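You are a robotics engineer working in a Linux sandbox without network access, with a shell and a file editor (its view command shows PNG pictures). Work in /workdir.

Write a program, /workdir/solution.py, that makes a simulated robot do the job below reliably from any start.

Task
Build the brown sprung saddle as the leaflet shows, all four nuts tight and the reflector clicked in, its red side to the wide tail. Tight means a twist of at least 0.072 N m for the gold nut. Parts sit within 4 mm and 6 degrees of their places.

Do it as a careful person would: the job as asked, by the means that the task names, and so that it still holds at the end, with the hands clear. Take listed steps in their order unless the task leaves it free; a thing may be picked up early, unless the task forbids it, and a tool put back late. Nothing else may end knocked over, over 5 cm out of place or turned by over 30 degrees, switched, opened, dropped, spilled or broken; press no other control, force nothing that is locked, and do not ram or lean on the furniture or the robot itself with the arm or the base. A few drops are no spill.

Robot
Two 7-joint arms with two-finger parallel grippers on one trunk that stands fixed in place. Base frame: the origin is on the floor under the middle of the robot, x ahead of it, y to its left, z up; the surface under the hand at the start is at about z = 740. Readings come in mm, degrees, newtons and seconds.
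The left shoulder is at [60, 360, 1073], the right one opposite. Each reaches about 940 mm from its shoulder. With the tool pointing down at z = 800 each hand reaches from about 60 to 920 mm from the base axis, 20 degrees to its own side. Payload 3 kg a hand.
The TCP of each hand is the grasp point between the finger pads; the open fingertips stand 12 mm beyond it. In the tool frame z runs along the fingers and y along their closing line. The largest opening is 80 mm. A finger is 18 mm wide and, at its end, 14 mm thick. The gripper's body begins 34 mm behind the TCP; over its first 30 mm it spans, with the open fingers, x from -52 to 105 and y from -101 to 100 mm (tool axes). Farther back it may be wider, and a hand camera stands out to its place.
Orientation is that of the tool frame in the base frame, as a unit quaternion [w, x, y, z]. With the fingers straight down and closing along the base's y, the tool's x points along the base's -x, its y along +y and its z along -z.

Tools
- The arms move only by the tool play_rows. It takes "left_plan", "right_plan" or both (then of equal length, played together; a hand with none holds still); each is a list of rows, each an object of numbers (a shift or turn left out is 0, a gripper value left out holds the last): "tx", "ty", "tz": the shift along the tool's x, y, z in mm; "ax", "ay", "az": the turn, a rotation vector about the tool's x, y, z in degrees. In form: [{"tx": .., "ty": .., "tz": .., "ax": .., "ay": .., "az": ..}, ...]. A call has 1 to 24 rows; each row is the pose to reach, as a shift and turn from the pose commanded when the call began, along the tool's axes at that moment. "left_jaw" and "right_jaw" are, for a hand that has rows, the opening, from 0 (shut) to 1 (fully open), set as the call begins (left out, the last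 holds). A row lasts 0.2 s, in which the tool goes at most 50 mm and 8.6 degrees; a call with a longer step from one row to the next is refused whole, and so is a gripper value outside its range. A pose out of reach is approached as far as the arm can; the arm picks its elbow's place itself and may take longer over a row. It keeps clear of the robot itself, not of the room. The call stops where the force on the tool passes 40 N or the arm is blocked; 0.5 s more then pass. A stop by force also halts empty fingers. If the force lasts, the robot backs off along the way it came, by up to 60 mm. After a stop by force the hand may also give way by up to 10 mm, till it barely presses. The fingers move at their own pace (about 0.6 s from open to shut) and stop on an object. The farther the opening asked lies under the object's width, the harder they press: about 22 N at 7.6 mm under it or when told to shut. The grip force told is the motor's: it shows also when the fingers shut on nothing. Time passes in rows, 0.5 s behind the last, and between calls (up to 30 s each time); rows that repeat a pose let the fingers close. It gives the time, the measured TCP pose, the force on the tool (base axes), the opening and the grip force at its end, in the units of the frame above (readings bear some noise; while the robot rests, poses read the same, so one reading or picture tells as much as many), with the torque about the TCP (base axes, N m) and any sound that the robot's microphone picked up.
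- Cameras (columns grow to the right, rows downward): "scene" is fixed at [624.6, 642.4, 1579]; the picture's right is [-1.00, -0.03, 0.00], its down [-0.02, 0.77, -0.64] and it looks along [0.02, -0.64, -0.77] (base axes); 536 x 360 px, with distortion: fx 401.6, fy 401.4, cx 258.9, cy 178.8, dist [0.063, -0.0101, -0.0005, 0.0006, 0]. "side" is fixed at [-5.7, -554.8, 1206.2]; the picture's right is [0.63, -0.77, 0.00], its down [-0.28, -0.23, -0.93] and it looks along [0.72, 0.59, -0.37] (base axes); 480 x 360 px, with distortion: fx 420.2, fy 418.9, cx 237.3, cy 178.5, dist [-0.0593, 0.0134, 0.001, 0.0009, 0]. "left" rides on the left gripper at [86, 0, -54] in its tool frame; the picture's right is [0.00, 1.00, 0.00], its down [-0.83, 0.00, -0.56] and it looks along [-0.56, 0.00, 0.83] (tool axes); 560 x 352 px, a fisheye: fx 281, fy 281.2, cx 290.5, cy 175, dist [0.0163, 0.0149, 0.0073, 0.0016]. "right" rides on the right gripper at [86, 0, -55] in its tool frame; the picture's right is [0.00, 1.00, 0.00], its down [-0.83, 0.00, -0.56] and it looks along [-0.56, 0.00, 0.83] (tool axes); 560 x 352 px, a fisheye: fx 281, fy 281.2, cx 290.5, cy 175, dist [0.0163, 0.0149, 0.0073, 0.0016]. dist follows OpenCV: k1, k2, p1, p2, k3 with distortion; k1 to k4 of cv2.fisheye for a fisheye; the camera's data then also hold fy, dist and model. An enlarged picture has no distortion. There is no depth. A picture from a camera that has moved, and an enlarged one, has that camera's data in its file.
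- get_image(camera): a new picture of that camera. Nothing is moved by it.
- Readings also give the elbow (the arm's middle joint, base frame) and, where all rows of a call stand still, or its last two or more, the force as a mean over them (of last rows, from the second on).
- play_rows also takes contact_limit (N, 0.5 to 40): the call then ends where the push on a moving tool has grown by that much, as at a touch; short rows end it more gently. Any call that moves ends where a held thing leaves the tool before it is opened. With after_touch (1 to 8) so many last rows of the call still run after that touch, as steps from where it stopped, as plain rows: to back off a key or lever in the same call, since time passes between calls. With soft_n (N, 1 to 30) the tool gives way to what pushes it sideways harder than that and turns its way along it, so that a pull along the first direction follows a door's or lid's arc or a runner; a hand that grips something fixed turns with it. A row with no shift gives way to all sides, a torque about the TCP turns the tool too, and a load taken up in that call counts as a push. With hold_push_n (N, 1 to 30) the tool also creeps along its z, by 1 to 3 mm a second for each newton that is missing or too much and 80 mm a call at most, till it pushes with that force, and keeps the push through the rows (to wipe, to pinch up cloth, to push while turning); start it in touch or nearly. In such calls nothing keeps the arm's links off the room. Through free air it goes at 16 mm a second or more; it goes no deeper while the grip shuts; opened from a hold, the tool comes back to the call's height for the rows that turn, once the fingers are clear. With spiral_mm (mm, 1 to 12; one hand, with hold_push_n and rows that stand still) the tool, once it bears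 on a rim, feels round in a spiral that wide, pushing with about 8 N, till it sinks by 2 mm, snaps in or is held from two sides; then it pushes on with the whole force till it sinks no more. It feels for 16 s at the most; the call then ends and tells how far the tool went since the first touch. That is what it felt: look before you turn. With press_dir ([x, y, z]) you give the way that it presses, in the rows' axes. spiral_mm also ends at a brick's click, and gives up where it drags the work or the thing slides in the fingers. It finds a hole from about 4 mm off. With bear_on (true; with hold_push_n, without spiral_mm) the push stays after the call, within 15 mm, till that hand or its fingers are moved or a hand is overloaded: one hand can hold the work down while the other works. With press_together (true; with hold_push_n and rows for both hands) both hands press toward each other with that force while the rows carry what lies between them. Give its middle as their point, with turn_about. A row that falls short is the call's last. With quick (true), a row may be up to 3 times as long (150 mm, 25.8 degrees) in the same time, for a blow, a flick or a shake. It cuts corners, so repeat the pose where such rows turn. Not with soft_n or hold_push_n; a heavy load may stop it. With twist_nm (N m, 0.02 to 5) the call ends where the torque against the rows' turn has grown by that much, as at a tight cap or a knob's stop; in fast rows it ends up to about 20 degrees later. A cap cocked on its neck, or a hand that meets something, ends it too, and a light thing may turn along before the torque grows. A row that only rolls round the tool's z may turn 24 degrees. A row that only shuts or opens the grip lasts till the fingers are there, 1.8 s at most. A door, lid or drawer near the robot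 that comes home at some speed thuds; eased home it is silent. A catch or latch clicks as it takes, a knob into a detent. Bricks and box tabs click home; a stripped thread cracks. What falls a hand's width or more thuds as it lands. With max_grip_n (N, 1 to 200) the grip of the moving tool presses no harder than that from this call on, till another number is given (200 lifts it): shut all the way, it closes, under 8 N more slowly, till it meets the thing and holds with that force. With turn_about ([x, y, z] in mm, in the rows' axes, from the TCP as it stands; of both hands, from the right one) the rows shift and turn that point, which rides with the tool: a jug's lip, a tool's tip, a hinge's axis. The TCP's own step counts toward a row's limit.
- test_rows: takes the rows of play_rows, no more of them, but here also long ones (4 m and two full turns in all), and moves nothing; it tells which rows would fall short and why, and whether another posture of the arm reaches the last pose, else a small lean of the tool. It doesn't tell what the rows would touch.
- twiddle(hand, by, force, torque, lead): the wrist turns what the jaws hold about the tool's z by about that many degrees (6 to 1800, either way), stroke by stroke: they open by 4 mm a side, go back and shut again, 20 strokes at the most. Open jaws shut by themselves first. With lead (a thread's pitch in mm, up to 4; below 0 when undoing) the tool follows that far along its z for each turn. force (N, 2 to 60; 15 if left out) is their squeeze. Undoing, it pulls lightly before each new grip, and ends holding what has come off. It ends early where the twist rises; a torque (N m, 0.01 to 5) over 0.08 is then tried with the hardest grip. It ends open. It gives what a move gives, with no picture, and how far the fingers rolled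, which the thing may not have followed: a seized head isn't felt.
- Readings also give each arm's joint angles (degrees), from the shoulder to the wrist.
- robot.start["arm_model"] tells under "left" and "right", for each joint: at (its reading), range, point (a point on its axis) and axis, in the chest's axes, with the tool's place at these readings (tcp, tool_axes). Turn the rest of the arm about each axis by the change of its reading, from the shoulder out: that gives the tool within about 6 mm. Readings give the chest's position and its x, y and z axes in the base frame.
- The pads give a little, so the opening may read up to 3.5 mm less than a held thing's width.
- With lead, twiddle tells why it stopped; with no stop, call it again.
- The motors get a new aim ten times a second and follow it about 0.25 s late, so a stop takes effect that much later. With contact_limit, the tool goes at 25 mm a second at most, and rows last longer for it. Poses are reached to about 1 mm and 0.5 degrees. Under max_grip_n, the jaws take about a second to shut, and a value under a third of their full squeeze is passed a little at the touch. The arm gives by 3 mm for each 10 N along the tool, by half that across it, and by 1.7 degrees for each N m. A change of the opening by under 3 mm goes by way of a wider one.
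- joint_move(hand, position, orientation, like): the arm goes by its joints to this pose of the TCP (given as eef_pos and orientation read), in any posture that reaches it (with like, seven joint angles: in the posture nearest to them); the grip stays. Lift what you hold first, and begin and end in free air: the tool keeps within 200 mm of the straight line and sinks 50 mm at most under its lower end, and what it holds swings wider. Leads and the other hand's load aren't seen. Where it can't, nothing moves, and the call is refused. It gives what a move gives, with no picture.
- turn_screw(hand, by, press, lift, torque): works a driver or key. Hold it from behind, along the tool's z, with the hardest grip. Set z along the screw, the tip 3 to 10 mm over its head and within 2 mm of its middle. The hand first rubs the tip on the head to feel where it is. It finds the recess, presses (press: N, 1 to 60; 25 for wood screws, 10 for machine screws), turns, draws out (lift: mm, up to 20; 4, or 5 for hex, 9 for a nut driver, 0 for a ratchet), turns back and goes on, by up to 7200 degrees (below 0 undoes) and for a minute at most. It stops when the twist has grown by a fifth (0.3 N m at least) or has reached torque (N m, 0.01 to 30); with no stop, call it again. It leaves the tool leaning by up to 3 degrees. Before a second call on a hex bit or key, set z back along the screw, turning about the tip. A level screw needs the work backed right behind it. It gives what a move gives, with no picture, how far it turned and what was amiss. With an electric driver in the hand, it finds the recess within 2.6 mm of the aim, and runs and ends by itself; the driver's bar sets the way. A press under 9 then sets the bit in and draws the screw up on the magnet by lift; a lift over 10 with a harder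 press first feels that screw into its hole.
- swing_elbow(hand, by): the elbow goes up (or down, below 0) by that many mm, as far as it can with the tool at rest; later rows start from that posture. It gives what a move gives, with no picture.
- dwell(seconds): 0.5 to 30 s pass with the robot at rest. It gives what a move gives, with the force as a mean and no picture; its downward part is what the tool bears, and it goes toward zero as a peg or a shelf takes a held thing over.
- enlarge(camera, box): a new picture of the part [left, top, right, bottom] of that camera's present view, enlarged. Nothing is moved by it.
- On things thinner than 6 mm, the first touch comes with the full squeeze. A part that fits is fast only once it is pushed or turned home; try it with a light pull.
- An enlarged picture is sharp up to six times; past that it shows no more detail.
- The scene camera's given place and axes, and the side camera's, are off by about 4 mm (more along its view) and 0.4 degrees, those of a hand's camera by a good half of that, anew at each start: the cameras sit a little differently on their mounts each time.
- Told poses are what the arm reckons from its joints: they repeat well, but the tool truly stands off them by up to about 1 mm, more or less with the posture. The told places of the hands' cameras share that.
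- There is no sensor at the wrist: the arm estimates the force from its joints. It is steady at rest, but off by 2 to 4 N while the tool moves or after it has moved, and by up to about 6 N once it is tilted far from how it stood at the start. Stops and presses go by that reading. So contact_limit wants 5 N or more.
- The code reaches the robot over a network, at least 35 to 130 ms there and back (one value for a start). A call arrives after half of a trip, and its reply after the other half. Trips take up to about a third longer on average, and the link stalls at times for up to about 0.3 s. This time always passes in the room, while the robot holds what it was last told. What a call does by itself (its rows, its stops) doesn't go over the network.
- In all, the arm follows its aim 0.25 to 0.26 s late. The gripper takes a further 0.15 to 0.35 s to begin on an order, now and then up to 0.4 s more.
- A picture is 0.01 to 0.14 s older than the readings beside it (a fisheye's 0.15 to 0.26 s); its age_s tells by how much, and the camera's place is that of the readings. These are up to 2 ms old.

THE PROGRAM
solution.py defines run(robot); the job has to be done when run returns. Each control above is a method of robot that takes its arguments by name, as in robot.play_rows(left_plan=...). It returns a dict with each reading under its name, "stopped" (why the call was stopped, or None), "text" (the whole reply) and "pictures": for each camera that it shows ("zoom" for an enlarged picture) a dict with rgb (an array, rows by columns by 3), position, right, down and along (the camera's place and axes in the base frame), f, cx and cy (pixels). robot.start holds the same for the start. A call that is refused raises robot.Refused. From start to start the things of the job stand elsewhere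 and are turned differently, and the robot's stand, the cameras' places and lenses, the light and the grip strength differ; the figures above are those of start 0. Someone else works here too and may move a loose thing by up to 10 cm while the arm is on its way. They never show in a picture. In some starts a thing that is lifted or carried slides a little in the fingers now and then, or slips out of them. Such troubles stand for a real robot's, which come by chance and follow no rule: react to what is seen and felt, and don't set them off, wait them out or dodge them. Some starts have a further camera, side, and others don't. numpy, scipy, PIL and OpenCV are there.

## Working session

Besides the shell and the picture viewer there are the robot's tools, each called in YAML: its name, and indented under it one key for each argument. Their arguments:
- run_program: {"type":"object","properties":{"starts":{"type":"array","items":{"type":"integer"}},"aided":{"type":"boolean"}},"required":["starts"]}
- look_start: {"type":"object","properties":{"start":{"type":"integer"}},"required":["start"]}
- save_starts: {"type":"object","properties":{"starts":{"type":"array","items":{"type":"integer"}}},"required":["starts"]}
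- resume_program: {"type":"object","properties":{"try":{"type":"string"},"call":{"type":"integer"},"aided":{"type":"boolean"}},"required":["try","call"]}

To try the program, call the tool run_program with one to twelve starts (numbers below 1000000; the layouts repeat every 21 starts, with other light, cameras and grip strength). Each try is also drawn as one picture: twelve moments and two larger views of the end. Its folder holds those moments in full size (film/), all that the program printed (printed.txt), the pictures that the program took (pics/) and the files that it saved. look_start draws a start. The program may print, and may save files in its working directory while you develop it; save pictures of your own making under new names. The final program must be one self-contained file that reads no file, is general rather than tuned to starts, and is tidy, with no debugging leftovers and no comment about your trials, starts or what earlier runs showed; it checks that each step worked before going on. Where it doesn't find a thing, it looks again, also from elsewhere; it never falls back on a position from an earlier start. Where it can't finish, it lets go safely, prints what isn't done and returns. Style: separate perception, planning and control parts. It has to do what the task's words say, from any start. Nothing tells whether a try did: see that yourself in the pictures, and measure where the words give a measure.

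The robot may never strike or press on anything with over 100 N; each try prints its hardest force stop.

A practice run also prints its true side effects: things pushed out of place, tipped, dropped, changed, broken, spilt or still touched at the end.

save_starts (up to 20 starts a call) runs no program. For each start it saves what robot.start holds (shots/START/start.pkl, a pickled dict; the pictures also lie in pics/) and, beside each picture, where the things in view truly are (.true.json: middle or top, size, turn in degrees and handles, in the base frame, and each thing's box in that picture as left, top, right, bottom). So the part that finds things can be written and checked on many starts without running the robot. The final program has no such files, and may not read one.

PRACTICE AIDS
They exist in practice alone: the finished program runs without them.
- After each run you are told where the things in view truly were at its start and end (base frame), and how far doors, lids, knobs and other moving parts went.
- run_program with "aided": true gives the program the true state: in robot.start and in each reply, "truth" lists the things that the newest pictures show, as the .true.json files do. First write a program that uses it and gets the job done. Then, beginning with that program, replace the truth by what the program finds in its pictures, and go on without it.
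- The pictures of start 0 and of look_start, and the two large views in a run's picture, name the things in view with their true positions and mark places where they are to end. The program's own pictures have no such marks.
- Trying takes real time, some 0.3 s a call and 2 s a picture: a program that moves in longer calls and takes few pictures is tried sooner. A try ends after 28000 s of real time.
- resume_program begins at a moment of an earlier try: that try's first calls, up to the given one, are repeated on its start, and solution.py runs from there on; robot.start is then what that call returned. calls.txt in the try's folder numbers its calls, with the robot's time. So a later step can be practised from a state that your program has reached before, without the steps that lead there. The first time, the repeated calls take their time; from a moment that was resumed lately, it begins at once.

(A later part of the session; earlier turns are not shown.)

```bash
cd /workdir; ls -la . src dev; wc -l src/*; cat src/00_head.py src/10_model.py
```

```text
.:
total 48
drwxr-xr-x  9 agent agent 4096 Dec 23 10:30 .
drwxr-xr-x 22 root  root  4096 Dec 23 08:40 ..
drwxr-xr-x  2 agent agent 4096 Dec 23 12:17 dev
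drwxr-xr-x  2 agent agent 4096 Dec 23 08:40 pics
drwxr-xr-x 17 agent agent 4096 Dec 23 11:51 runs
drwxr-xr-x 22 agent agent 4096 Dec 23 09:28 shots
-rw-r--r--  1 agent agent 8998 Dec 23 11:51 solution.py
drwxr-xr-x  2 agent agent 4096 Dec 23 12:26 src
drwxr-xr-x  3 agent agent 4096 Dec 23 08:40 start0
drwxr-xr-x  2 agent agent 4096 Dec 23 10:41 view

dev:
total 96
drwxr-xr-x 2 agent agent 4096 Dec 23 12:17 .
drwxr-xr-x 9 agent agent 4096 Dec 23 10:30 ..
-rw-r--r-- 1 agent agent 5303 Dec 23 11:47 base.py
-rw-r--r-- 1 agent agent  667 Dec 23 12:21 chk.py
-rw-r--r-- 1 agent agent 3594 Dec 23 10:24 collect.py
-rw-r--r-- 1 agent agent  291 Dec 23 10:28 data.py
-rw-r--r-- 1 agent agent 4316 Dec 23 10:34 dims.py
-rw-r--r-- 1 agent agent 3653 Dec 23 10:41 dims2.py
-rw-r--r-- 1 agent agent 1378 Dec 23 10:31 fing.py
-rw-r--r-- 1 agent agent 1850 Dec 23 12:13 fix.py
-rw-r--r-- 1 agent agent 1193 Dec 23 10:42 helpers.py
-rw-r--r-- 1 agent agent 1519 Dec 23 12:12 leaf.py
-rw-r--r-- 1 agent agent 1971 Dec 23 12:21 lib.py
-rw-r--r-- 1 agent agent 2313 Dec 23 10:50 mech.py
-rw-r--r-- 1 agent agent 1396 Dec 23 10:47 mech2.py
-rw-r--r-- 1 agent agent 2024 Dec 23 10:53 mech3.py
-rw-r--r-- 1 agent agent 3369 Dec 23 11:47 mech4.py
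-rw-r--r-- 1 agent agent 2502 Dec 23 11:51 mech5.py
-rw-r--r-- 1 agent agent  877 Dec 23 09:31 mont.py
-rw-r--r-- 1 agent agent 1388 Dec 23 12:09 spr.py
-rw-r--r-- 1 agent agent  874 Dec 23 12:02 tri.py
-rw-r--r-- 1 agent agent 1485 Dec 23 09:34 tri1.py

src:
total 76
drwxr-xr-x 2 agent agent  4096 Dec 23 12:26 .
drwxr-xr-x 9 agent agent  4096 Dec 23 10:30 ..
-rw-r--r-- 1 agent agent  1968 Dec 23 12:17 00_head.py
-rw-r--r-- 1 agent agent  6848 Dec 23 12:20 10_model.py
-rw-r--r-- 1 agent agent 11150 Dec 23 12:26 12_things.py
-rw-r--r-- 1 agent agent 10393 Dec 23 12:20 20_view.py
-rw-r--r-- 1 agent agent  3737 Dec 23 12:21 24_scene.py
-rw-r--r-- 1 agent agent 10659 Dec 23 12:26 26_find.py
-rw-r--r-- 1 agent agent 13587 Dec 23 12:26 30_plan.py
   77 src/00_head.py
  137 src/10_model.py
  225 src/12_things.py
  208 src/20_view.py
   79 src/24_scene.py
  191 src/26_find.py
  259 src/30_plan.py
 1176 total
"""Builds the sprung saddle: springs, caps, rail frame, nuts and reflector, in the leaflet's order.

The file has four parts: the shapes of the things, perception, planning and control.
Lengths are in mm and angles in degrees; poses are 4 x 4 matrices in the robot's base frame.
"""
import functools
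import itertools

import cv2
import numpy as np
from scipy.spatial import ConvexHull
from scipy.spatial.transform import Rotation

UP = np.array([0.0, 0.0, 1.0])
DOWN = np.diag([-1.0, 1.0, -1.0, 1.0])  # a tool that points down and closes along y


def unit(v):
    v = np.asarray(v, float)
    return v / np.maximum(np.linalg.norm(v, axis=-1, keepdims=True), 1e-9)


def pose(at=(0, 0, 0), turn=(0, 0, 0)):
    """The pose at a place, turned by a rotation vector or a rotation matrix."""
    T = np.eye(4)
    T[:3, :3] = turn if np.ndim(turn) == 2 else Rotation.from_rotvec(turn, degrees=True).as_matrix()
    T[:3, 3] = at
    return T


def spin(degrees):
    return pose(turn=(0, 0, degrees))


def tipped(degrees):
    return pose(turn=(0, degrees, 0))


def inverse(T):
    return np.linalg.inv(T)


def carry(T, points):
    """Points given in the frame T, expressed in T's parent frame."""
    return np.asarray(points, float) @ T[:3, :3].T + T[:3, 3]


def shifted(T, by):
    return pose(by) @ T


def rotvec(T):
    return Rotation.from_matrix(T[:3, :3]).as_rotvec(degrees=True)


def angle(a, b):
    return float(np.degrees(np.arccos(np.clip(unit(a) @ unit(b), -1, 1))))


def heading(v):
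    return float(np.degrees(np.arctan2(v[1], v[0])))


def wrapped(degrees, period=360.0):
    return (degrees + period / 2) % period - period / 2


def distance(A, B):
    return float(np.linalg.norm(A[:3, 3] - B[:3, 3]))


def swing(a, b):
    """The smallest turn that brings direction a onto direction b."""
    axis = np.cross(a, b)
    if np.linalg.norm(axis) < 1e-9:
        axis = np.cross(a, [0.6, 0.8, 0.1])
    return pose(turn=unit(axis) * angle(a, b))


# ======================================================================================================================
# Shapes: what the things look like, as edges that a camera can find
# ======================================================================================================================

ANY, YELLOW, DARK, RED, BRIGHT, GLINT = range(6)  # what lies on the inner side of an edge; GLINT is a shine along a wire


def ring(radius, z, sides=32, centre=(0, 0), phase=0.0):
    a = np.radians(phase) + np.arange(sides) * 2 * np.pi / sides
    return np.c_[centre[0] + radius * np.cos(a), centre[1] + radius * np.sin(a), np.full(sides, float(z))]


def lathe(profile, sides=32, centre=(0, 0)):
    """The corners of a turned body, from (radius, height) pairs."""
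    return np.vstack([ring(r, z, sides, centre) for r, z in profile])


def block(xs, ys, zs):
    return np.array(list(itertools.product(xs, ys, zs)), float)


def along(a, b, spacing):
    n = max(1, int(round(np.linalg.norm(b - a) / spacing)))
    return a + np.outer((np.arange(n) + 0.5) / n, b - a)


def faces_of(corners):
    """The distinct face planes of the corners' convex hull, as outward normal and offset."""
    return np.unique(np.round(ConvexHull(corners).equations, 5), axis=0)


def behind_faces(planes, points, eye, slack=0.15):
    """Which points are hidden from the eye by the convex body with these face planes."""
    start = points @ planes[:, :3].T + planes[:, 3] + slack
    rate = (eye - points) @ planes[:, :3].T
    t = -start / np.where(np.abs(rate) < 1e-9, 1e-9, rate)
    enter = np.where(rate < 0, t, 0).max(1)
    leave = np.where(rate >= 0, t, 1).min(1)
    return np.maximum(enter, 0) < np.minimum(leave, 1)


def off_segment(points, a, b):
    """How far each point lies from the segment between a and b."""
    share = np.clip((points - a) @ (b - a) / ((b - a) @ (b - a)), 0, 1)
    return np.linalg.norm(points - a - np.outer(share, b - a), axis=1)


class Shape:
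    """A thing made of convex bodies, lines drawn on them and round wires."""

    def __init__(self, spacing):
        self.spacing = spacing
        self.edges = np.empty((0, 14))  # point, tangent, the two faces' normals, kind as outline, kind as crease
        self.wires = np.empty((0, 8))  # point, tangent, radius, kind
        self.bodies = []  # the face planes and the corners of each

    def _add(self, a, b, n1, n2, outline, crease):
        points = along(a, b, self.spacing)
        rest = np.r_[unit(b - a), n1, n2, outline, crease]
        self.edges = np.vstack([self.edges, np.c_[points, np.tile(rest, (len(points), 1))]])

    def body(self, corners, outline=-1, crease=-1, keep=None):
        """Adds a convex body, with edges of the given kinds (-1 for none) wherever keep accepts their middle."""
        hull = ConvexHull(corners)
        self.bodies.append((faces_of(corners), corners))
        for i, (simplex, neighbours) in enumerate(zip(hull.simplices, hull.neighbors)):
            for k, j in enumerate(neighbours):
                n1, n2 = hull.equations[i, :3], hull.equations[j, :3]
                a, b = corners[np.delete(simplex, k)]
                if j > i and n1 @ n2 < 0.99999 and max(outline, crease) >= 0 and (keep is None or keep((a + b) / 2)):
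                    self._add(a, b, n1, n2, outline, crease if n1 @ n2 < 0.82 else -1)
        return self

    def line(self, points, facing, kind=ANY, closed=True):
        """Adds a line on a face; seen from that face's side, the inner side lies to the left of its run."""
        points = np.asarray(points, float)
        for a, b in list(zip(points, np.roll(points, -1, 0)))[:None if closed else -1]:
            outward = 0.01 * unit(np.cross(b - a, facing))
            self._add(a, b, facing + outward, facing + outward, -1, kind)
        return self

    def wire(self, points, radius, kind=ANY):
        for a, b in zip(points[:-1], points[1:]):
            middles = along(np.asarray(a, float), np.asarray(b, float), self.spacing)
            rest = np.r_[unit(np.subtract(b, a)), radius, kind]
            self.wires = np.vstack([self.wires, np.c_[middles, np.tile(rest, (len(middles), 1))]])
        return self

    def corners(self):
        return np.vstack([corners for _, corners in self.bodies] + [self.wires[:, :3]])

    def balls(self):
        """The middle and radius of a ball round each body."""
        middles = [corners.mean(0) for _, corners in self.bodies]
        radii = [np.linalg.norm(corners - m, axis=1).max() for (_, corners), m in zip(self.bodies, middles)]
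        return np.reshape(middles, (-1, 3)), np.array(radii)

    def hides(self, points, eye):
        """Which points this shape hides from the eye; all in the shape's own frame."""
        hidden = np.zeros(len(points), bool)
        if not len(points):
            return hidden
        middle = points.mean(0)
        spread = np.linalg.norm(points - middle, axis=1).max()
        for k in np.flatnonzero(off_segment(self.balls[0], middle, eye) < self.balls[1] + spread):
            hidden |= behind_faces(self.bodies[k][0], points, eye)
        wires = self.wires[off_segment(self.wires[:, :3], middle, eye) < self.wires[:, 6] + spread]
        if len(wires):
            rays, centres = unit(points - eye), wires[:, :3] - eye
            depth = rays @ centres.T
            miss = (centres ** 2).sum(1) - depth ** 2
            nearer = depth < np.linalg.norm(points - eye, axis=1)[:, None] - wires[:, 6]
            hidden |= (nearer & (miss < (0.9 * wires[:, 6]) ** 2)).any(1)
        return hidden

    def contour(self, eye):
        """The edges seen from the eye: points, tangents, outward normals across the line of sight, and kinds."""
        E, W = self.edges, self.wires
        sight = eye - E[:, :3]
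        front1, front2 = (E[:, 6:9] * sight).sum(1) > 0, (E[:, 9:12] * sight).sum(1) > 0
        kinds = np.where(front1 != front2, E[:, 12], np.where(front1, E[:, 13], -1))
        E, sight, kinds = E[kinds >= 0], sight[kinds >= 0], kinds[kinds >= 0]
        normals = unit(np.cross(E[:, 3:6], sight))
        mean = E[:, 6:9] + E[:, 9:12]
        drawn = (E[:, 6:9] == E[:, 9:12]).all(1, keepdims=True)
        outward = np.where(drawn, np.cross(E[:, 3:6], sight), mean)
        normals *= np.sign((normals * outward).sum(1))[:, None]
        W = np.vstack([W, W[W[:, 7] != GLINT] * [1, 1, 1, -1, -1, -1, 1, 1]])
        across = unit(np.cross(W[:, 3:6], eye - W[:, :3]))
        points = np.vstack([E[:, :3], W[:, :3] + across * W[:, 6:7] * (W[:, 7:] != GLINT)])
        tangents, normals = np.vstack([E[:, 3:6], W[:, 3:6]]), np.vstack([normals, across])
        kinds = np.r_[kinds, W[:, 7]].astype(int)
        seen = ~self.hides(points, eye)
        return points[seen], tangents[seen], normals[seen], kinds[seen]
```

```bash
cd /workdir; cat src/12_things.py
```

```text
# The saddle's frame lies on its white floor, with x toward the nose; the board's frame coincides with it at the start.
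TABLE, BOARD, STUD_TOP, SOCKET = -90.0, -78.0, 67.0, -108.0
STUDS = [(-60.0, 55.0), (-60.0, -55.0), (58.0, 33.0), (58.0, -33.0)]
PITCH = 1.25
HALF_OUTLINE = [(-145, 12), (-138, 42), (-120, 72), (-100, 90), (-60, 109), (-25, 115), (10, 110), (50, 96), (100, 72),
                (130, 52), (141, 34), (143, 12)]
OUTLINE = np.array([(x, -y, 0.0) for x, y in HALF_OUTLINE] + [(x, y, 0.0) for x, y in HALF_OUTLINE[::-1]])


def shell_shape(rim_kind=-1):
    """The saddle's body with its brown rim."""
    rim = OUTLINE - 10.5 * unit(np.cross(np.roll(OUTLINE, -1, 0) - np.roll(OUTLINE, 1, 0), UP))
    layers = [OUTLINE * share + z * UP for share, z in ((0.97, -2), (1.0, -18), (0.88, -50), (0.55, -75))]
    return Shape(6).body(np.vstack(layers)).wire(np.vstack([rim, rim[:1]]), 10.5, rim_kind)


def studs_shape():
    """What stands on the saddle's floor: the four studs on their bosses, and the reflector's socket."""
    shape = Shape(1.5)
    for stud, boss in zip(STUDS, (15.4, 15.4, 11.15, 11.15)):
        shape.body(lathe([(4, 8), (4, STUD_TOP - 1.6), (3, STUD_TOP)], 16, stud), ANY, keep=lambda m: m[2] > 9)
        shape.body(lathe([(boss, 0), (boss, 4.1), (boss - 2.7, 8)], 24, stud), ANY, ANY, keep=lambda m: m[2] > 4)
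    shape.body(block((SOCKET - 7.2, SOCKET + 7.2), (-16.3, 16.3), (0, 10)), ANY, ANY, keep=lambda m: m[2] > 9)
    return shape.line(block((SOCKET - 4.35, SOCKET + 4.35), (-13.3, 13.3), (10,))[[0, 2, 3, 1]], UP, DARK)


def board_shape():
    """The work board with its jig posts, pegs and rests."""
    shape = Shape(6).body(block((-160, 160), (-360, 360), (TABLE, BOARD)))
    for side in (1, -1):
        for x, y in ((-115, 90), (65, 104)):
            shape.body(lathe([(8, BOARD), (8, -16)], 12, (x, side * y)))
    for x0, x1 in ((3, 34), (123, 150)):
        shape.body(block((x0, x1), (165, 326), (BOARD, BOARD + 9)))
    for peg in ((-41, 186), (-41, 260), (-50, -185), (-50, -250)):
        shape.body(lathe([(8, BOARD), (8, BOARD + 6)], 12, peg))
    for post in itertools.product((10, 62), (-190, -245)):
        shape.body(lathe([(5, BOARD), (5, BOARD + 12)], 12, post))
    return shape.body(block((115, 134), (-233, -197), (BOARD, BOARD + 9)))


def leaflet_shape():
    """The leaflet on its stand; the frame lies on the table under the middle of its lower edge."""
    sheet = np.array([(0, 211, 9), (0, -211, 9), (150, -211, 269), (150, 211, 269)], float)
    stand = np.vstack([sheet + (0.5, 0, 0), sheet * (1, 1, 0) + (0.5, 0, 0)])
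    return Shape(12).body(stand).line(sheet, unit((-260, 0, 150)), BRIGHT)


def spring_shape(radius):
    turns = np.linspace(-2.5, 2.5, 101)
    heights = np.interp(turns, [-2.5, -1.73, 1.73, 2.5], [-21.4, -18.4, 18.4, 21.4])
    around = 2 * np.pi * (turns + 2.5)
    return Shape(2.5).wire(np.c_[radius * np.cos(around), radius * np.sin(around), heights], 2.25, GLINT)


def cap_shape(radius, spigot):
    shape = Shape(1.5).body(lathe([(radius, -1.4), (radius, 5.1), (radius - 0.9, 6)]), YELLOW, ANY)
    shape.body(lathe([(spigot, -6), (spigot, -1.4)]), ANY, ANY, keep=lambda m: m[2] < -2)
    return shape.line(ring(4.5, 6, 20), UP).line(ring(4.5, -6, 20)[::-1], -UP)


def nut_shape():
    """The flanged nut, with a pair of flats facing along y."""
    shape = Shape(0.8).body(lathe([(8.7, -4), (8.7, -3.33), (6.5, -2.2)], 24), YELLOW)
    shape.body(np.vstack([ring(13.1 / np.sqrt(3), z, 6) for z in (-3.5, 3.6)]), YELLOW, ANY)
    return shape.line(ring(4.2, 3.6, 20), UP).line(ring(4.2, -4, 20)[::-1], -UP)


def rail_shape():
    shape = Shape(2.0).wire([(59, -21, 0), (59, 21, 0)], 2.8, DARK)
    for side in (1, -1):
        for eye in ((-59, 55 * side), (59, 33 * side)):
            loop = ring(8.2, 0, 20, eye)
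            shape.wire(np.vstack([loop, loop[:1]]), 2.8, DARK)
        for run in ([(-62.5, 43.5, 0), (-69.8, 20, 0), (-69.8, 0, 0)],
                    [(-51.1, 46, 0.4), (-43.5, 37.2, 0.9), (-26.8, 21.4, 11.7), (28.3, 21.4, 11.7), (43.1, 24, 0.8)]):
            shape.wire(np.array(run) * (1, side, 1), 2.8, DARK)
    return shape


def reflector_shape():
    """The reflector, tab down, with its red side toward -x."""
    bulge = 2.5 * unit([p for p in itertools.product((-1, 0, 1), repeat=3) if any(p)])
    shape = Shape(1.2).body(np.vstack([c + bulge for c in block((-2.7, 2.7), (-25.3, 25.3), (-5.4, 17.5))]), DARK)
    tab = [block((-3.3, 3.3), (-12.6, 12.6), (-18.8, -7.9)), block((-2.1, 2.1), (-11.4, 11.4), (-20,))]
    shape.body(np.vstack(tab), DARK)
    return shape.line(block((-6,), (25.7, -25.7), (-6.6, 18))[[0, 2, 3, 1]], np.array([-1.0, 0, 0]), RED)


SHELL, RIM, STUDS_SHAPE, WORK_BOARD, LEAFLET = shell_shape(), shell_shape(RED), studs_shape(), board_shape(), leaflet_shape()

# The hand, in the tool's frame.
FINGERTIP, WIDEST = 12.0, 80.0
MOUNT = pose((85.7, 0, -54.6), np.array([[0, -0.8268, -0.5625], [1, 0, 0], [0, -0.5625, 0.8268]]))
PALM = [np.vstack([block((-17, 17), (-103, 103), (-34,)), block((-32, 32), (-103, 103), (-110,))]),
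        np.vstack([block((-52, -27), (-16, 16), (z,)) for z in (-42, -82)]),
        np.vstack([block((72, 108), (-13, 13), (-43,)), block((25, 108), (-13, 13), (-100,))])]


def finger_blocks(inner, outer):
    """The space that a finger sweeps between two openings, as the pad's and the shank's eight corners."""
    near, far = inner / 2, outer / 2
    return (np.vstack([block((-9, 9), (near, far + 14), (z,)) for z in (FINGERTIP, -7)]),
            np.vstack([block((-10, 10), (near + 4, far + 19), (-7,)), block((-11, 11), (near + 8, far + 27), (-38,))]))


@functools.lru_cache(maxsize=None)
def hand_shape(opening):
    """What the hand hides from its own camera."""
    shape = Shape(5).body(PALM[0] + (3, 0, 1))
    for side, corners in itertools.product((1, -1), finger_blocks(opening, opening)):
        shape.body(np.vstack([corners + c for c in block((-1, 1.5), (-0.5, 2), (-1.5, 1))]) * (1, side, 1))
    return shape


def pads_shape(opening):
    """The dark pads' outline as the camera sees it, about the camera's place."""
    shape = Shape(0.5)
    runs = [((10.07, 1.5, 8.81), (10.07, 7.5, 8.81)), ((10.19, 8.13, 6.51), (10.86, 8.03, -6.55)),
            ((10.89, 6.69, -6.81), (-5.84, 6.72, -6.77)), ((-5.84, 6.2, -6.77), (-5.84, 1.0, -6.77))]
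    for side, run in itertools.product((1, -1), runs):
        ends = (np.array(run) + (0, opening / 2, 0)) * (1, side, 1) - MOUNT[:3, 3]
        shape.line(ends[::-side], np.array([0.6, 0, -0.8]), DARK, closed=False)
    return shape


def grip_pose(turn, lean, height, past):
    """The tool's pose in a part's frame: it closes across the part's axis, its tips reaching past that height on it."""
    aside = np.clip(lean / 8, -5, 5) if past < 5 else 0
    return spin(turn) @ pose((0, 0, height), (0, lean, 0)) @ DOWN @ pose((aside, 0, past - FINGERTIP))


def grips(width, turns, leans, holds, lean_cost=0.1):
    """The ways to grip a part, as (pose, width, cost); a hold is (height, past, cost)."""
    return [(grip_pose(turn, lean, height, past), width, cost + abs(lean) * lean_cost)
            for turn, lean, (height, past, cost) in itertools.product(turns, leans, holds)]


class Kind:
    """A sort of loose part: how it looks, how it comes to rest, how it is gripped and where it belongs."""

    turns = None  # for a part that may sit at any turn about its axis: at how many turns its grips are listed
    wobble, whirl = 6, 0  # how far, in tilt and in turn, it may lie off a guess
    tolerance = 0.25  # how closely its edges follow its shape
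    faintest, doubtful = 0.2, 0.1  # the least score on a chart, and the least support, that may be such a part

    def __init__(self, name, shape, radius, rests, holds, seats, bulk=None):
        self.name, self.shape, self.bulk, self.radius = name, shape, bulk or shape, radius
        self.rests = [pose((0, 0, height), turn) for turn, height in rests]
        self.grips, self.widths, self.costs = (np.array(column) for column in zip(*holds))
        self.seats = [pose(seat) for seat in seats]

    def variants(self, rest):
        """Turns of the part that leave its top view as it is, but not its edges."""
        return [pose()]

    def aliases(self, at):
        """The poses that stand for the same lie of the part."""
        return [at]


LEANS = (0, 10, -10, 20, -20, 30, -30, 38, -38, 45, -45)


class Spring(Kind):
    look, entry, turns, whirl, tolerance, faintest = GLINT, STUD_TOP, 36, 35, 0.6, 0.1

    def __init__(self, name, radius, studs):
        holds = grips(2 * radius, range(0, 360, 10), LEANS, [(13, 9.5, 0), (2, 6, 1), (17, 5, 2)])
        super().__init__(name, spring_shape(radius - 2.45), radius, [((0, 0, 0), 23), ((0, 90, 0), radius)], holds,
                         [(x, y, 23) for x, y in studs], Shape(5).body(lathe([(radius, -23), (radius, 23)], 16)))

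    def variants(self, rest):
        return [spin(turn) for turn in (0, 120, 240)]

    def aliases(self, at):
        return sorted([at, at @ pose(turn=(180, 0, 0))], key=lambda T: -T[2, 2])


class Cap(Kind):
    look, entry, turns, wobble, faintest = YELLOW, 26, 36, 18, 0.25

    def __init__(self, name, radius, spigot, studs):
        super().__init__(name, cap_shape(radius, spigot), radius, [((0, 0, 0), 6), ((0, 180, 0), 6)],
                         grips(2 * radius, range(0, 360, 10), LEANS, [(-1.2, 0, 0)]), [(x, y, 47) for x, y in studs])


class Rail(Kind):
    look, entry, wobble, whirl, faintest, doubtful = DARK, 14, 2, 5, 0.2, 0.25

    def __init__(self):
        super().__init__("rail frame", rail_shape(), 70, [((0, 0, 0), 3), ((180, 0, 0), 14)],
                         grips(48.6, (0, 180), LEANS[:7], [(11.7, 14, 0)]), [(-1, 0, 56)])


class Nut(Kind):
    look, entry, turns, wobble, whirl, faintest = YELLOW, 8, 6, 3, 15, 0.08

    def __init__(self):
        holds = grips(13.0, range(0, 360, 60), (0, 7, -7, 14, -14, 21, -21), [(-1.5, 0, 0)], 0.25)
        super().__init__("nut", nut_shape(), 8.7, [((0, 0, 0), 4), ((0, 180, 0), 4)], holds, [(x, y, 63) for x, y in STUDS])

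    def variants(self, rest):
        return [spin(0), spin(30)]


class Reflector(Kind):
    look, entry, whirl, faintest, doubtful = DARK, 10, 12, 0.2, 0.25

    def __init__(self):
        holds = (grips(55.6, (0, 180), LEANS, [(9, 9, 0), (14, 5, 1.5), (6, 2, 1)])
                 + grips(11.5, (90, 270), LEANS, [(9, 9, 3), (14, 5, 4)]))
        super().__init__("reflector", reflector_shape(), 22, [((0, 0, 0), 20), ((0, 90, 0), 5.5), ((0, -90, 0), 6)], holds,
                         [(SOCKET, 0, 20)])

    def variants(self, rest):
        return [spin(0), spin(180)] if rest == 0 else [pose(turn=(turn, 0, 0)) for turn in range(0, 360, 90)]


WIDE_SPRING, SLIM_SPRING = Spring("wide spring", 21.4, STUDS[:2]), Spring("slim spring", 17.0, STUDS[2:])
LARGE_CAP, SMALL_CAP = Cap("large cap", 21.4, 14.0, STUDS[:2]), Cap("small cap", 17.0, 10.2, STUDS[2:])
RAIL, NUT, REFLECTOR = Rail(), Nut(), Reflector()
KINDS = [WIDE_SPRING, SLIM_SPRING, LARGE_CAP, SMALL_CAP, RAIL, NUT, REFLECTOR]  # in the leaflet's order
```

```bash
cd /workdir; cat src/20_view.py src/24_scene.py
```

```text
# ======================================================================================================================
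# Perception
# ======================================================================================================================

class Lens:
    """A camera at one place: maps between points and pixels."""

    def __init__(self, frame, picture):
        self.frame = frame  # its axes are right, down and along
        self.eye = frame[:3, 3]
        self.f = np.array([picture["f"], picture.get("fy", picture["f"])])
        self.centre = np.array([picture["cx"], picture["cy"]]) - 0.5
        self.model, self.dist = picture.get("model"), picture.get("dist")
        self.size = np.array(picture["rgb"].shape[1::-1])

    def pixels(self, points):
        local = (np.atleast_2d(points) - self.eye) @ self.frame[:3, :3]
        k = self.dist
        if self.model == "fisheye":
            r = np.maximum(np.hypot(local[:, 0], local[:, 1]), 1e-9)
            a = np.arctan2(r, local[:, 2])
            flat = local[:, :2] * (a * np.polyval([k[3], k[2], k[1], k[0], 1], a * a) / r)[:, None]
        else:
            flat = local[:, :2] / np.maximum(local[:, 2:], 1e-3)
            if self.model is not None:
                r2 = np.minimum((flat ** 2).sum(1, keepdims=True), 2.0)
                flat = flat * (1 + k[0] * r2 + k[1] * r2 ** 2)
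        return flat * self.f + self.centre

    def covers(self, pixels, margin=2):
        return ((pixels >= margin) & (pixels <= self.size - 1 - margin)).all(-1)


class View(Lens):
    """A picture with its camera, and with the shapes that are known to stand in the way."""

    def __init__(self, frame, picture, screens=()):
        super().__init__(frame, picture)
        self.picture, self.rgb, self.screens = picture, picture["rgb"], list(screens)
        self._blurred = {}

    def moved(self, T):
        """The same view, told in another frame."""
        view = View(T @ self.frame, self.picture, [(shape, T @ at) for shape, at in self.screens])
        view._blurred = self._blurred
        return view

    def sees(self, points, screens=()):
        seen = self.covers(self.pixels(points))
        for shape, at in self.screens + list(screens):
            back = inverse(at)
            seen[seen] = ~shape.hides(carry(back, points[seen]), carry(back, self.eye))
        return seen

    def sample(self, pixels, blur):
        """The colours at a two-dimensional array of pixels."""
        blur = round(2 ** (round(2 * np.log2(blur)) / 2), 2)
        if blur not in self._blurred:
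            self._blurred[blur] = cv2.GaussianBlur(self.rgb.astype(np.float32), (0, 0), blur)
        return cv2.remap(self._blurred[blur], pixels.astype(np.float32), None, cv2.INTER_LINEAR,
                         borderMode=cv2.BORDER_REPLICATE)


def yellowness(rgb):
    warm = np.minimum(rgb[..., 0], rgb[..., 1])
    return (warm - rgb[..., 2]) / (warm + rgb[..., 2] + 20.0)


def redness(rgb):
    cool = np.maximum(rgb[..., 1], rgb[..., 2])
    return (rgb[..., 0] - cool) / (rgb[..., 0] + cool + 20.0)


class EdgeScan:
    """The edges that one view shows along short lines across a shape's contour."""

    HALF = 20  # samples to each side

    def __init__(self, shape, at, view, reach, screens):
        points, tangents, normals, kinds = shape.contour(carry(inverse(at), view.eye))
        points, tangents, normals = carry(at, points), tangents @ at[:3, :3].T, normals @ at[:3, :3].T
        seen = view.sees(points, screens) if len(points) else np.zeros(0, bool)
        points, tangents, normals, kinds = points[seen], tangents[seen], normals[seen], kinds[seen]
        self.count = len(points)
        if not self.count:
            return
        self.pixels = pixels = view.pixels(points)
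        run = unit(view.pixels(points + 0.1 * tangents) - pixels)
        out = (view.pixels(points + 0.1 * normals) - pixels) / 0.1
        across = run[:, ::-1] * [1, -1]
        scale = (across * out).sum(1)
        self.across = across = across * np.sign(scale)[:, None]
        self.scale = np.maximum(np.abs(scale), 1e-3)
        self.step = max(reach * np.median(self.scale) / self.HALF, 0.6)
        self.slopes = np.c_[normals, np.radians(np.cross(points - at[:3, 3], normals))]  # mm outward per mm or degree
        self.strength, self.offset = self._edges(view, pixels, run, across, kinds, shape.spacing)

    def _edges(self, view, pixels, run, across, kinds, spacing):
        """For each sample of each line: how clear an edge peaks there, and its exact offset in mm."""
        steps = np.arange(-self.HALF - 2, self.HALF + 3)
        lines = pixels[:, None] + across[:, None] * (steps * self.step)[:, None]
        blur = max(0.7 * self.step, 0.8)
        aside = run[:, None] * np.clip(0.35 * spacing * np.median(self.scale), 1.0, 4.0)
        strips = [view.sample(lines + k * aside, blur) for k in (-1, 0, 1)]
        rgb = sum(strips) / 3
        gain = 1.25 * np.hypot(blur, 1.0) / self.step

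        def rise(values):
            return (values[:, 2:] - values[:, :-2]) * gain

        light = rise(np.log(rgb + 15))
        askew = np.abs(np.log((strips[2] + 15) / (strips[0] + 15))[:, 1:-1]).mean(2)
        askew *= gain * self.step / np.linalg.norm(aside[0, 0])
        contrast = np.choose(kinds[:, None], [np.sqrt((light ** 2).mean(2)) / 0.07, -rise(yellowness(rgb)) / 0.12,
                                              light.mean(2) / 0.12, -rise(redness(rgb)) / 0.12, -light.mean(2) / 0.07,
                                              self._shine(view, lines[:, 1:-1]) / 0.1 if GLINT in kinds else 0])
        before, here, after = contrast[:, :-2], contrast[:, 1:-1], contrast[:, 2:]
        peak = (here > before) & (here >= after) & (here > 0) & view.covers(lines[:, 2:-2], 0)
        straight = np.where(kinds[:, None] == ANY, 1 / (1 + (askew[:, 1:-1] / (0.07 * np.abs(here) + 1e-6)) ** 4), 1)
        strength = peak * straight * here ** 2 / (1 + here ** 2) * (0.8 + 0.2 * np.minimum(here / 8, 1))
        fine = np.where(peak, 0.5 * (before - after) / np.minimum(before - 2 * here + after, -1e-9), 0)
        return strength, (steps[2:-2] + fine) * self.step / self.scale[:, None]

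    def _shine(self, view, lines):
        """How much brighter than its surroundings a strip as wide as a spring's wire is."""
        scale = np.median(self.scale)
        fine, coarse = (np.log(view.sample(lines, max(k * scale, 0.3 * k)).mean(2) + 15) for k in (0.9, 2.3))
        return fine - coarse

    def reward(self):
        """For each sample of each line, how much better than by chance an edge would lie there."""
        spread = np.zeros_like(self.strength)
        for k in range(-3, 4):
            spread = np.maximum(spread, np.roll(np.pad(self.strength, ((0, 0), (3, 3))), k, 1)[:, 3:-3] * np.exp(-k * k / 4))
        return np.pad(spread - spread.mean(1, keepdims=True), ((0, 0), (1, 1)))

    def nearest(self, expected, tolerance):
        """For each line, the offset of the likeliest edge near the expected one, and its weight."""
        width = np.maximum(tolerance, 0.8 / self.scale)[:, None]
        weights = self.strength * np.exp(-0.5 * ((self.offset - expected[:, None]) / width) ** 2)
        best, rows = weights.argmax(1), np.arange(self.count)
        return self.offset[rows, best], weights[rows, best]


class Fit:
    """A pose found for a shape, with the share of its contour that the pictures bear out."""

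    def __init__(self, at, support, count):
        self.at, self.support, self.count = at, support, count


def nudged(at, delta):
    return pose(at[:3, 3] + delta[:3], pose(turn=delta[3:])[:3, :3] @ at[:3, :3])


def search_shift(scans, freedom, drift):
    """The shift and turn, within about its freedom, that lays the contours best on the scans' edges."""
    random = np.random.default_rng(0)
    reward = np.vstack([scan.reward() for scan in scans]).astype(np.float32)
    slopes = np.vstack([scan.slopes * (scan.scale / scan.step)[:, None] for scan in scans]).astype(np.float32)
    chosen = random.permutation(len(reward))[:400]
    reward, slopes = reward[chosen], slopes[chosen]
    rows = np.arange(len(reward)) * reward.shape[1]
    kept, noise = np.zeros((1, 6)), random.standard_normal((1500, 6)) * freedom
    for _ in range(7):
        tries = np.vstack([kept, kept[random.integers(len(kept), size=len(noise))] + noise])
        index = np.clip(np.rint(tries.astype(np.float32) @ slopes.T) + EdgeScan.HALF + 1, 0, reward.shape[1] - 1)
        gain = reward.ravel()[index.astype(np.int32) + rows].mean(1) - drift(tries)
        kept = tries[np.argsort(-gain)[:25]]
        noise = random.standard_normal((500, 6)) * np.abs(noise).mean(0) * 0.7
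    return kept[0]


def fit_shape(shape, guess, views, freedom, reach, screens=(), tolerance=0.25):
    """Lays a shape on the edges of the views.

    freedom gives how far the guess may be off, along and about the base axes; reach is how far its contour may be off.
    """
    freedom = np.maximum(np.asarray(freedom, float), 1e-4)
    at, first_reach = guess, reach

    def scanned(width):
        return [scan for scan in (EdgeScan(shape, at, view, width, screens) for view in views) if scan.count]

    def strayed():
        return np.r_[at[:3, 3] - guess[:3, 3], rotvec(at @ inverse(guess))]

    while reach > 5 * tolerance:
        scans, so_far = scanned(reach), strayed()
        if not scans:
            return Fit(guess, 0.0, 0)
        at = nudged(at, search_shift(scans, freedom * (reach / first_reach) ** 0.7,
                                     lambda tries: 0.003 * (((tries + so_far) / freedom) ** 2).sum(1)))
        reach /= 2.2
    for width in (2.5 * tolerance, 1.5 * tolerance, tolerance):
        scans = scanned(6 * tolerance)
        if not scans:
            return Fit(guess, 0.0, 0)
        slopes, so_far, delta = np.vstack([scan.slopes for scan in scans]), strayed(), np.zeros(6)
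        for _ in range(4):
            offsets, weights = np.hstack([scan.nearest(scan.slopes @ delta, width) for scan in scans])
            weighted = slopes * weights[:, None] / (3 * tolerance) ** 2
            delta = np.linalg.solve(weighted.T @ slopes + np.diag(freedom ** -2.0),
                                    weighted.T @ offsets - so_far / freedom ** 2)
        at = nudged(at, delta)
    return Fit(at, float(weights.mean()), len(weights))


def disc(radius):
    return cv2.getStructuringElement(cv2.MORPH_ELLIPSE, (2 * radius + 1, 2 * radius + 1))


class Relief:
    """A height map with a cell for each square millimetre."""

    def __init__(self, corner, heights):
        self.corner, self.heights = np.round(corner[:2]), heights.astype(np.float32)
        self._grown = {0: self.heights}

    def with_things(self, things):
        relief = Relief(self.corner, self.heights)
        for shape, at in things:
            for planes, corners in shape.bodies:
                relief._paint_body(planes @ inverse(at), carry(at, corners))
            for centre, radius in zip(carry(at, shape.wires[:, :3]), shape.wires[:, 6]):
                cells, x, y = relief._patch(centre - radius, centre + radius)
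                inside = radius ** 2 - (x - centre[0]) ** 2 - (y - centre[1]) ** 2
                np.maximum(cells, centre[2] + np.sqrt(np.abs(inside)), out=cells, where=inside > 0)
        return relief

    def _patch(self, low, high):
        i0, j0 = np.clip(np.ceil(low[:2] - self.corner).astype(int), 0, self.heights.shape)
        i1, j1 = np.clip(np.floor(high[:2] - self.corner).astype(int) + 1, 0, self.heights.shape)
        return self.heights[i0:i1, j0:j1], self.corner[0] + np.arange(i0, i1)[:, None], self.corner[1] + np.arange(j0, j1)

    def _paint_body(self, planes, corners):
        cells, x, y = self._patch(corners.min(0), corners.max(0))
        top, bottom = np.full(cells.shape, np.inf), np.full(cells.shape, -np.inf)
        for a, b, c, d in planes:
            z = -(a * x + b * y + d) / (c if abs(c) > 1e-4 else 1e-4)
            top, bottom = (np.minimum(top, z), bottom) if c >= -1e-4 else (top, np.maximum(bottom, z))
        np.maximum(cells, top, out=cells, where=top >= bottom, casting="unsafe")

    def under(self, points, within=0):
        """The greatest height within a distance of each point."""
        if within not in self._grown:
            kernel = disc(within) if within < 12 else np.ones((2 * within - 3,) * 2, np.uint8)
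            self._grown[within] = cv2.dilate(self.heights, kernel)
        i, j = (np.clip(np.rint(points[..., k] - self.corner[k]), 0, self.heights.shape[k] - 1).astype(np.int32)
                for k in (0, 1))
        return self._grown[within][i, j]


class Part:
    """A part at a pose, with how well the pictures bear that out."""

    def __init__(self, kind, at, support=1.0):
        self.kind, self.at, self.support = kind, at, support


class Scene:
    """What is known of the work place."""

    def __init__(self, saddle):
        self.board = self.saddle = saddle
        self.leaflet = None
        self.loose = []  # parts in the base frame
        self.fitted = []  # parts in the saddle's frame
        table = Relief(saddle[:2, 3] - (400, 600), np.full((900, 1200), saddle[2, 3] + TABLE))
        self.ground = table.with_things([(Shape(5).body(WORK_BOARD.bodies[0][1]), saddle), (SHELL, saddle)])
        self.fixtures = self.ground.with_things([(WORK_BOARD, saddle)])

    def furniture(self):
        return [(WORK_BOARD, self.board), (SHELL, self.saddle)] + [(LEAFLET, self.leaflet)] * (self.leaflet is not None)

    def parts(self, without=None):
        return ([(part.kind.bulk, part.at) for part in self.loose if part is not without]
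                + [(part.kind.bulk, self.saddle @ part.at) for part in self.fitted if part is not without])

    def relief(self, without=None):
        return self.fixtures.with_things(self.furniture()[2:] + [(STUDS_SHAPE, self.saddle)] + self.parts(without))

    def missing(self, kind):
        """How many of a kind are not on the saddle yet."""
        return len(kind.seats) - sum(part.kind is kind for part in self.fitted)
```

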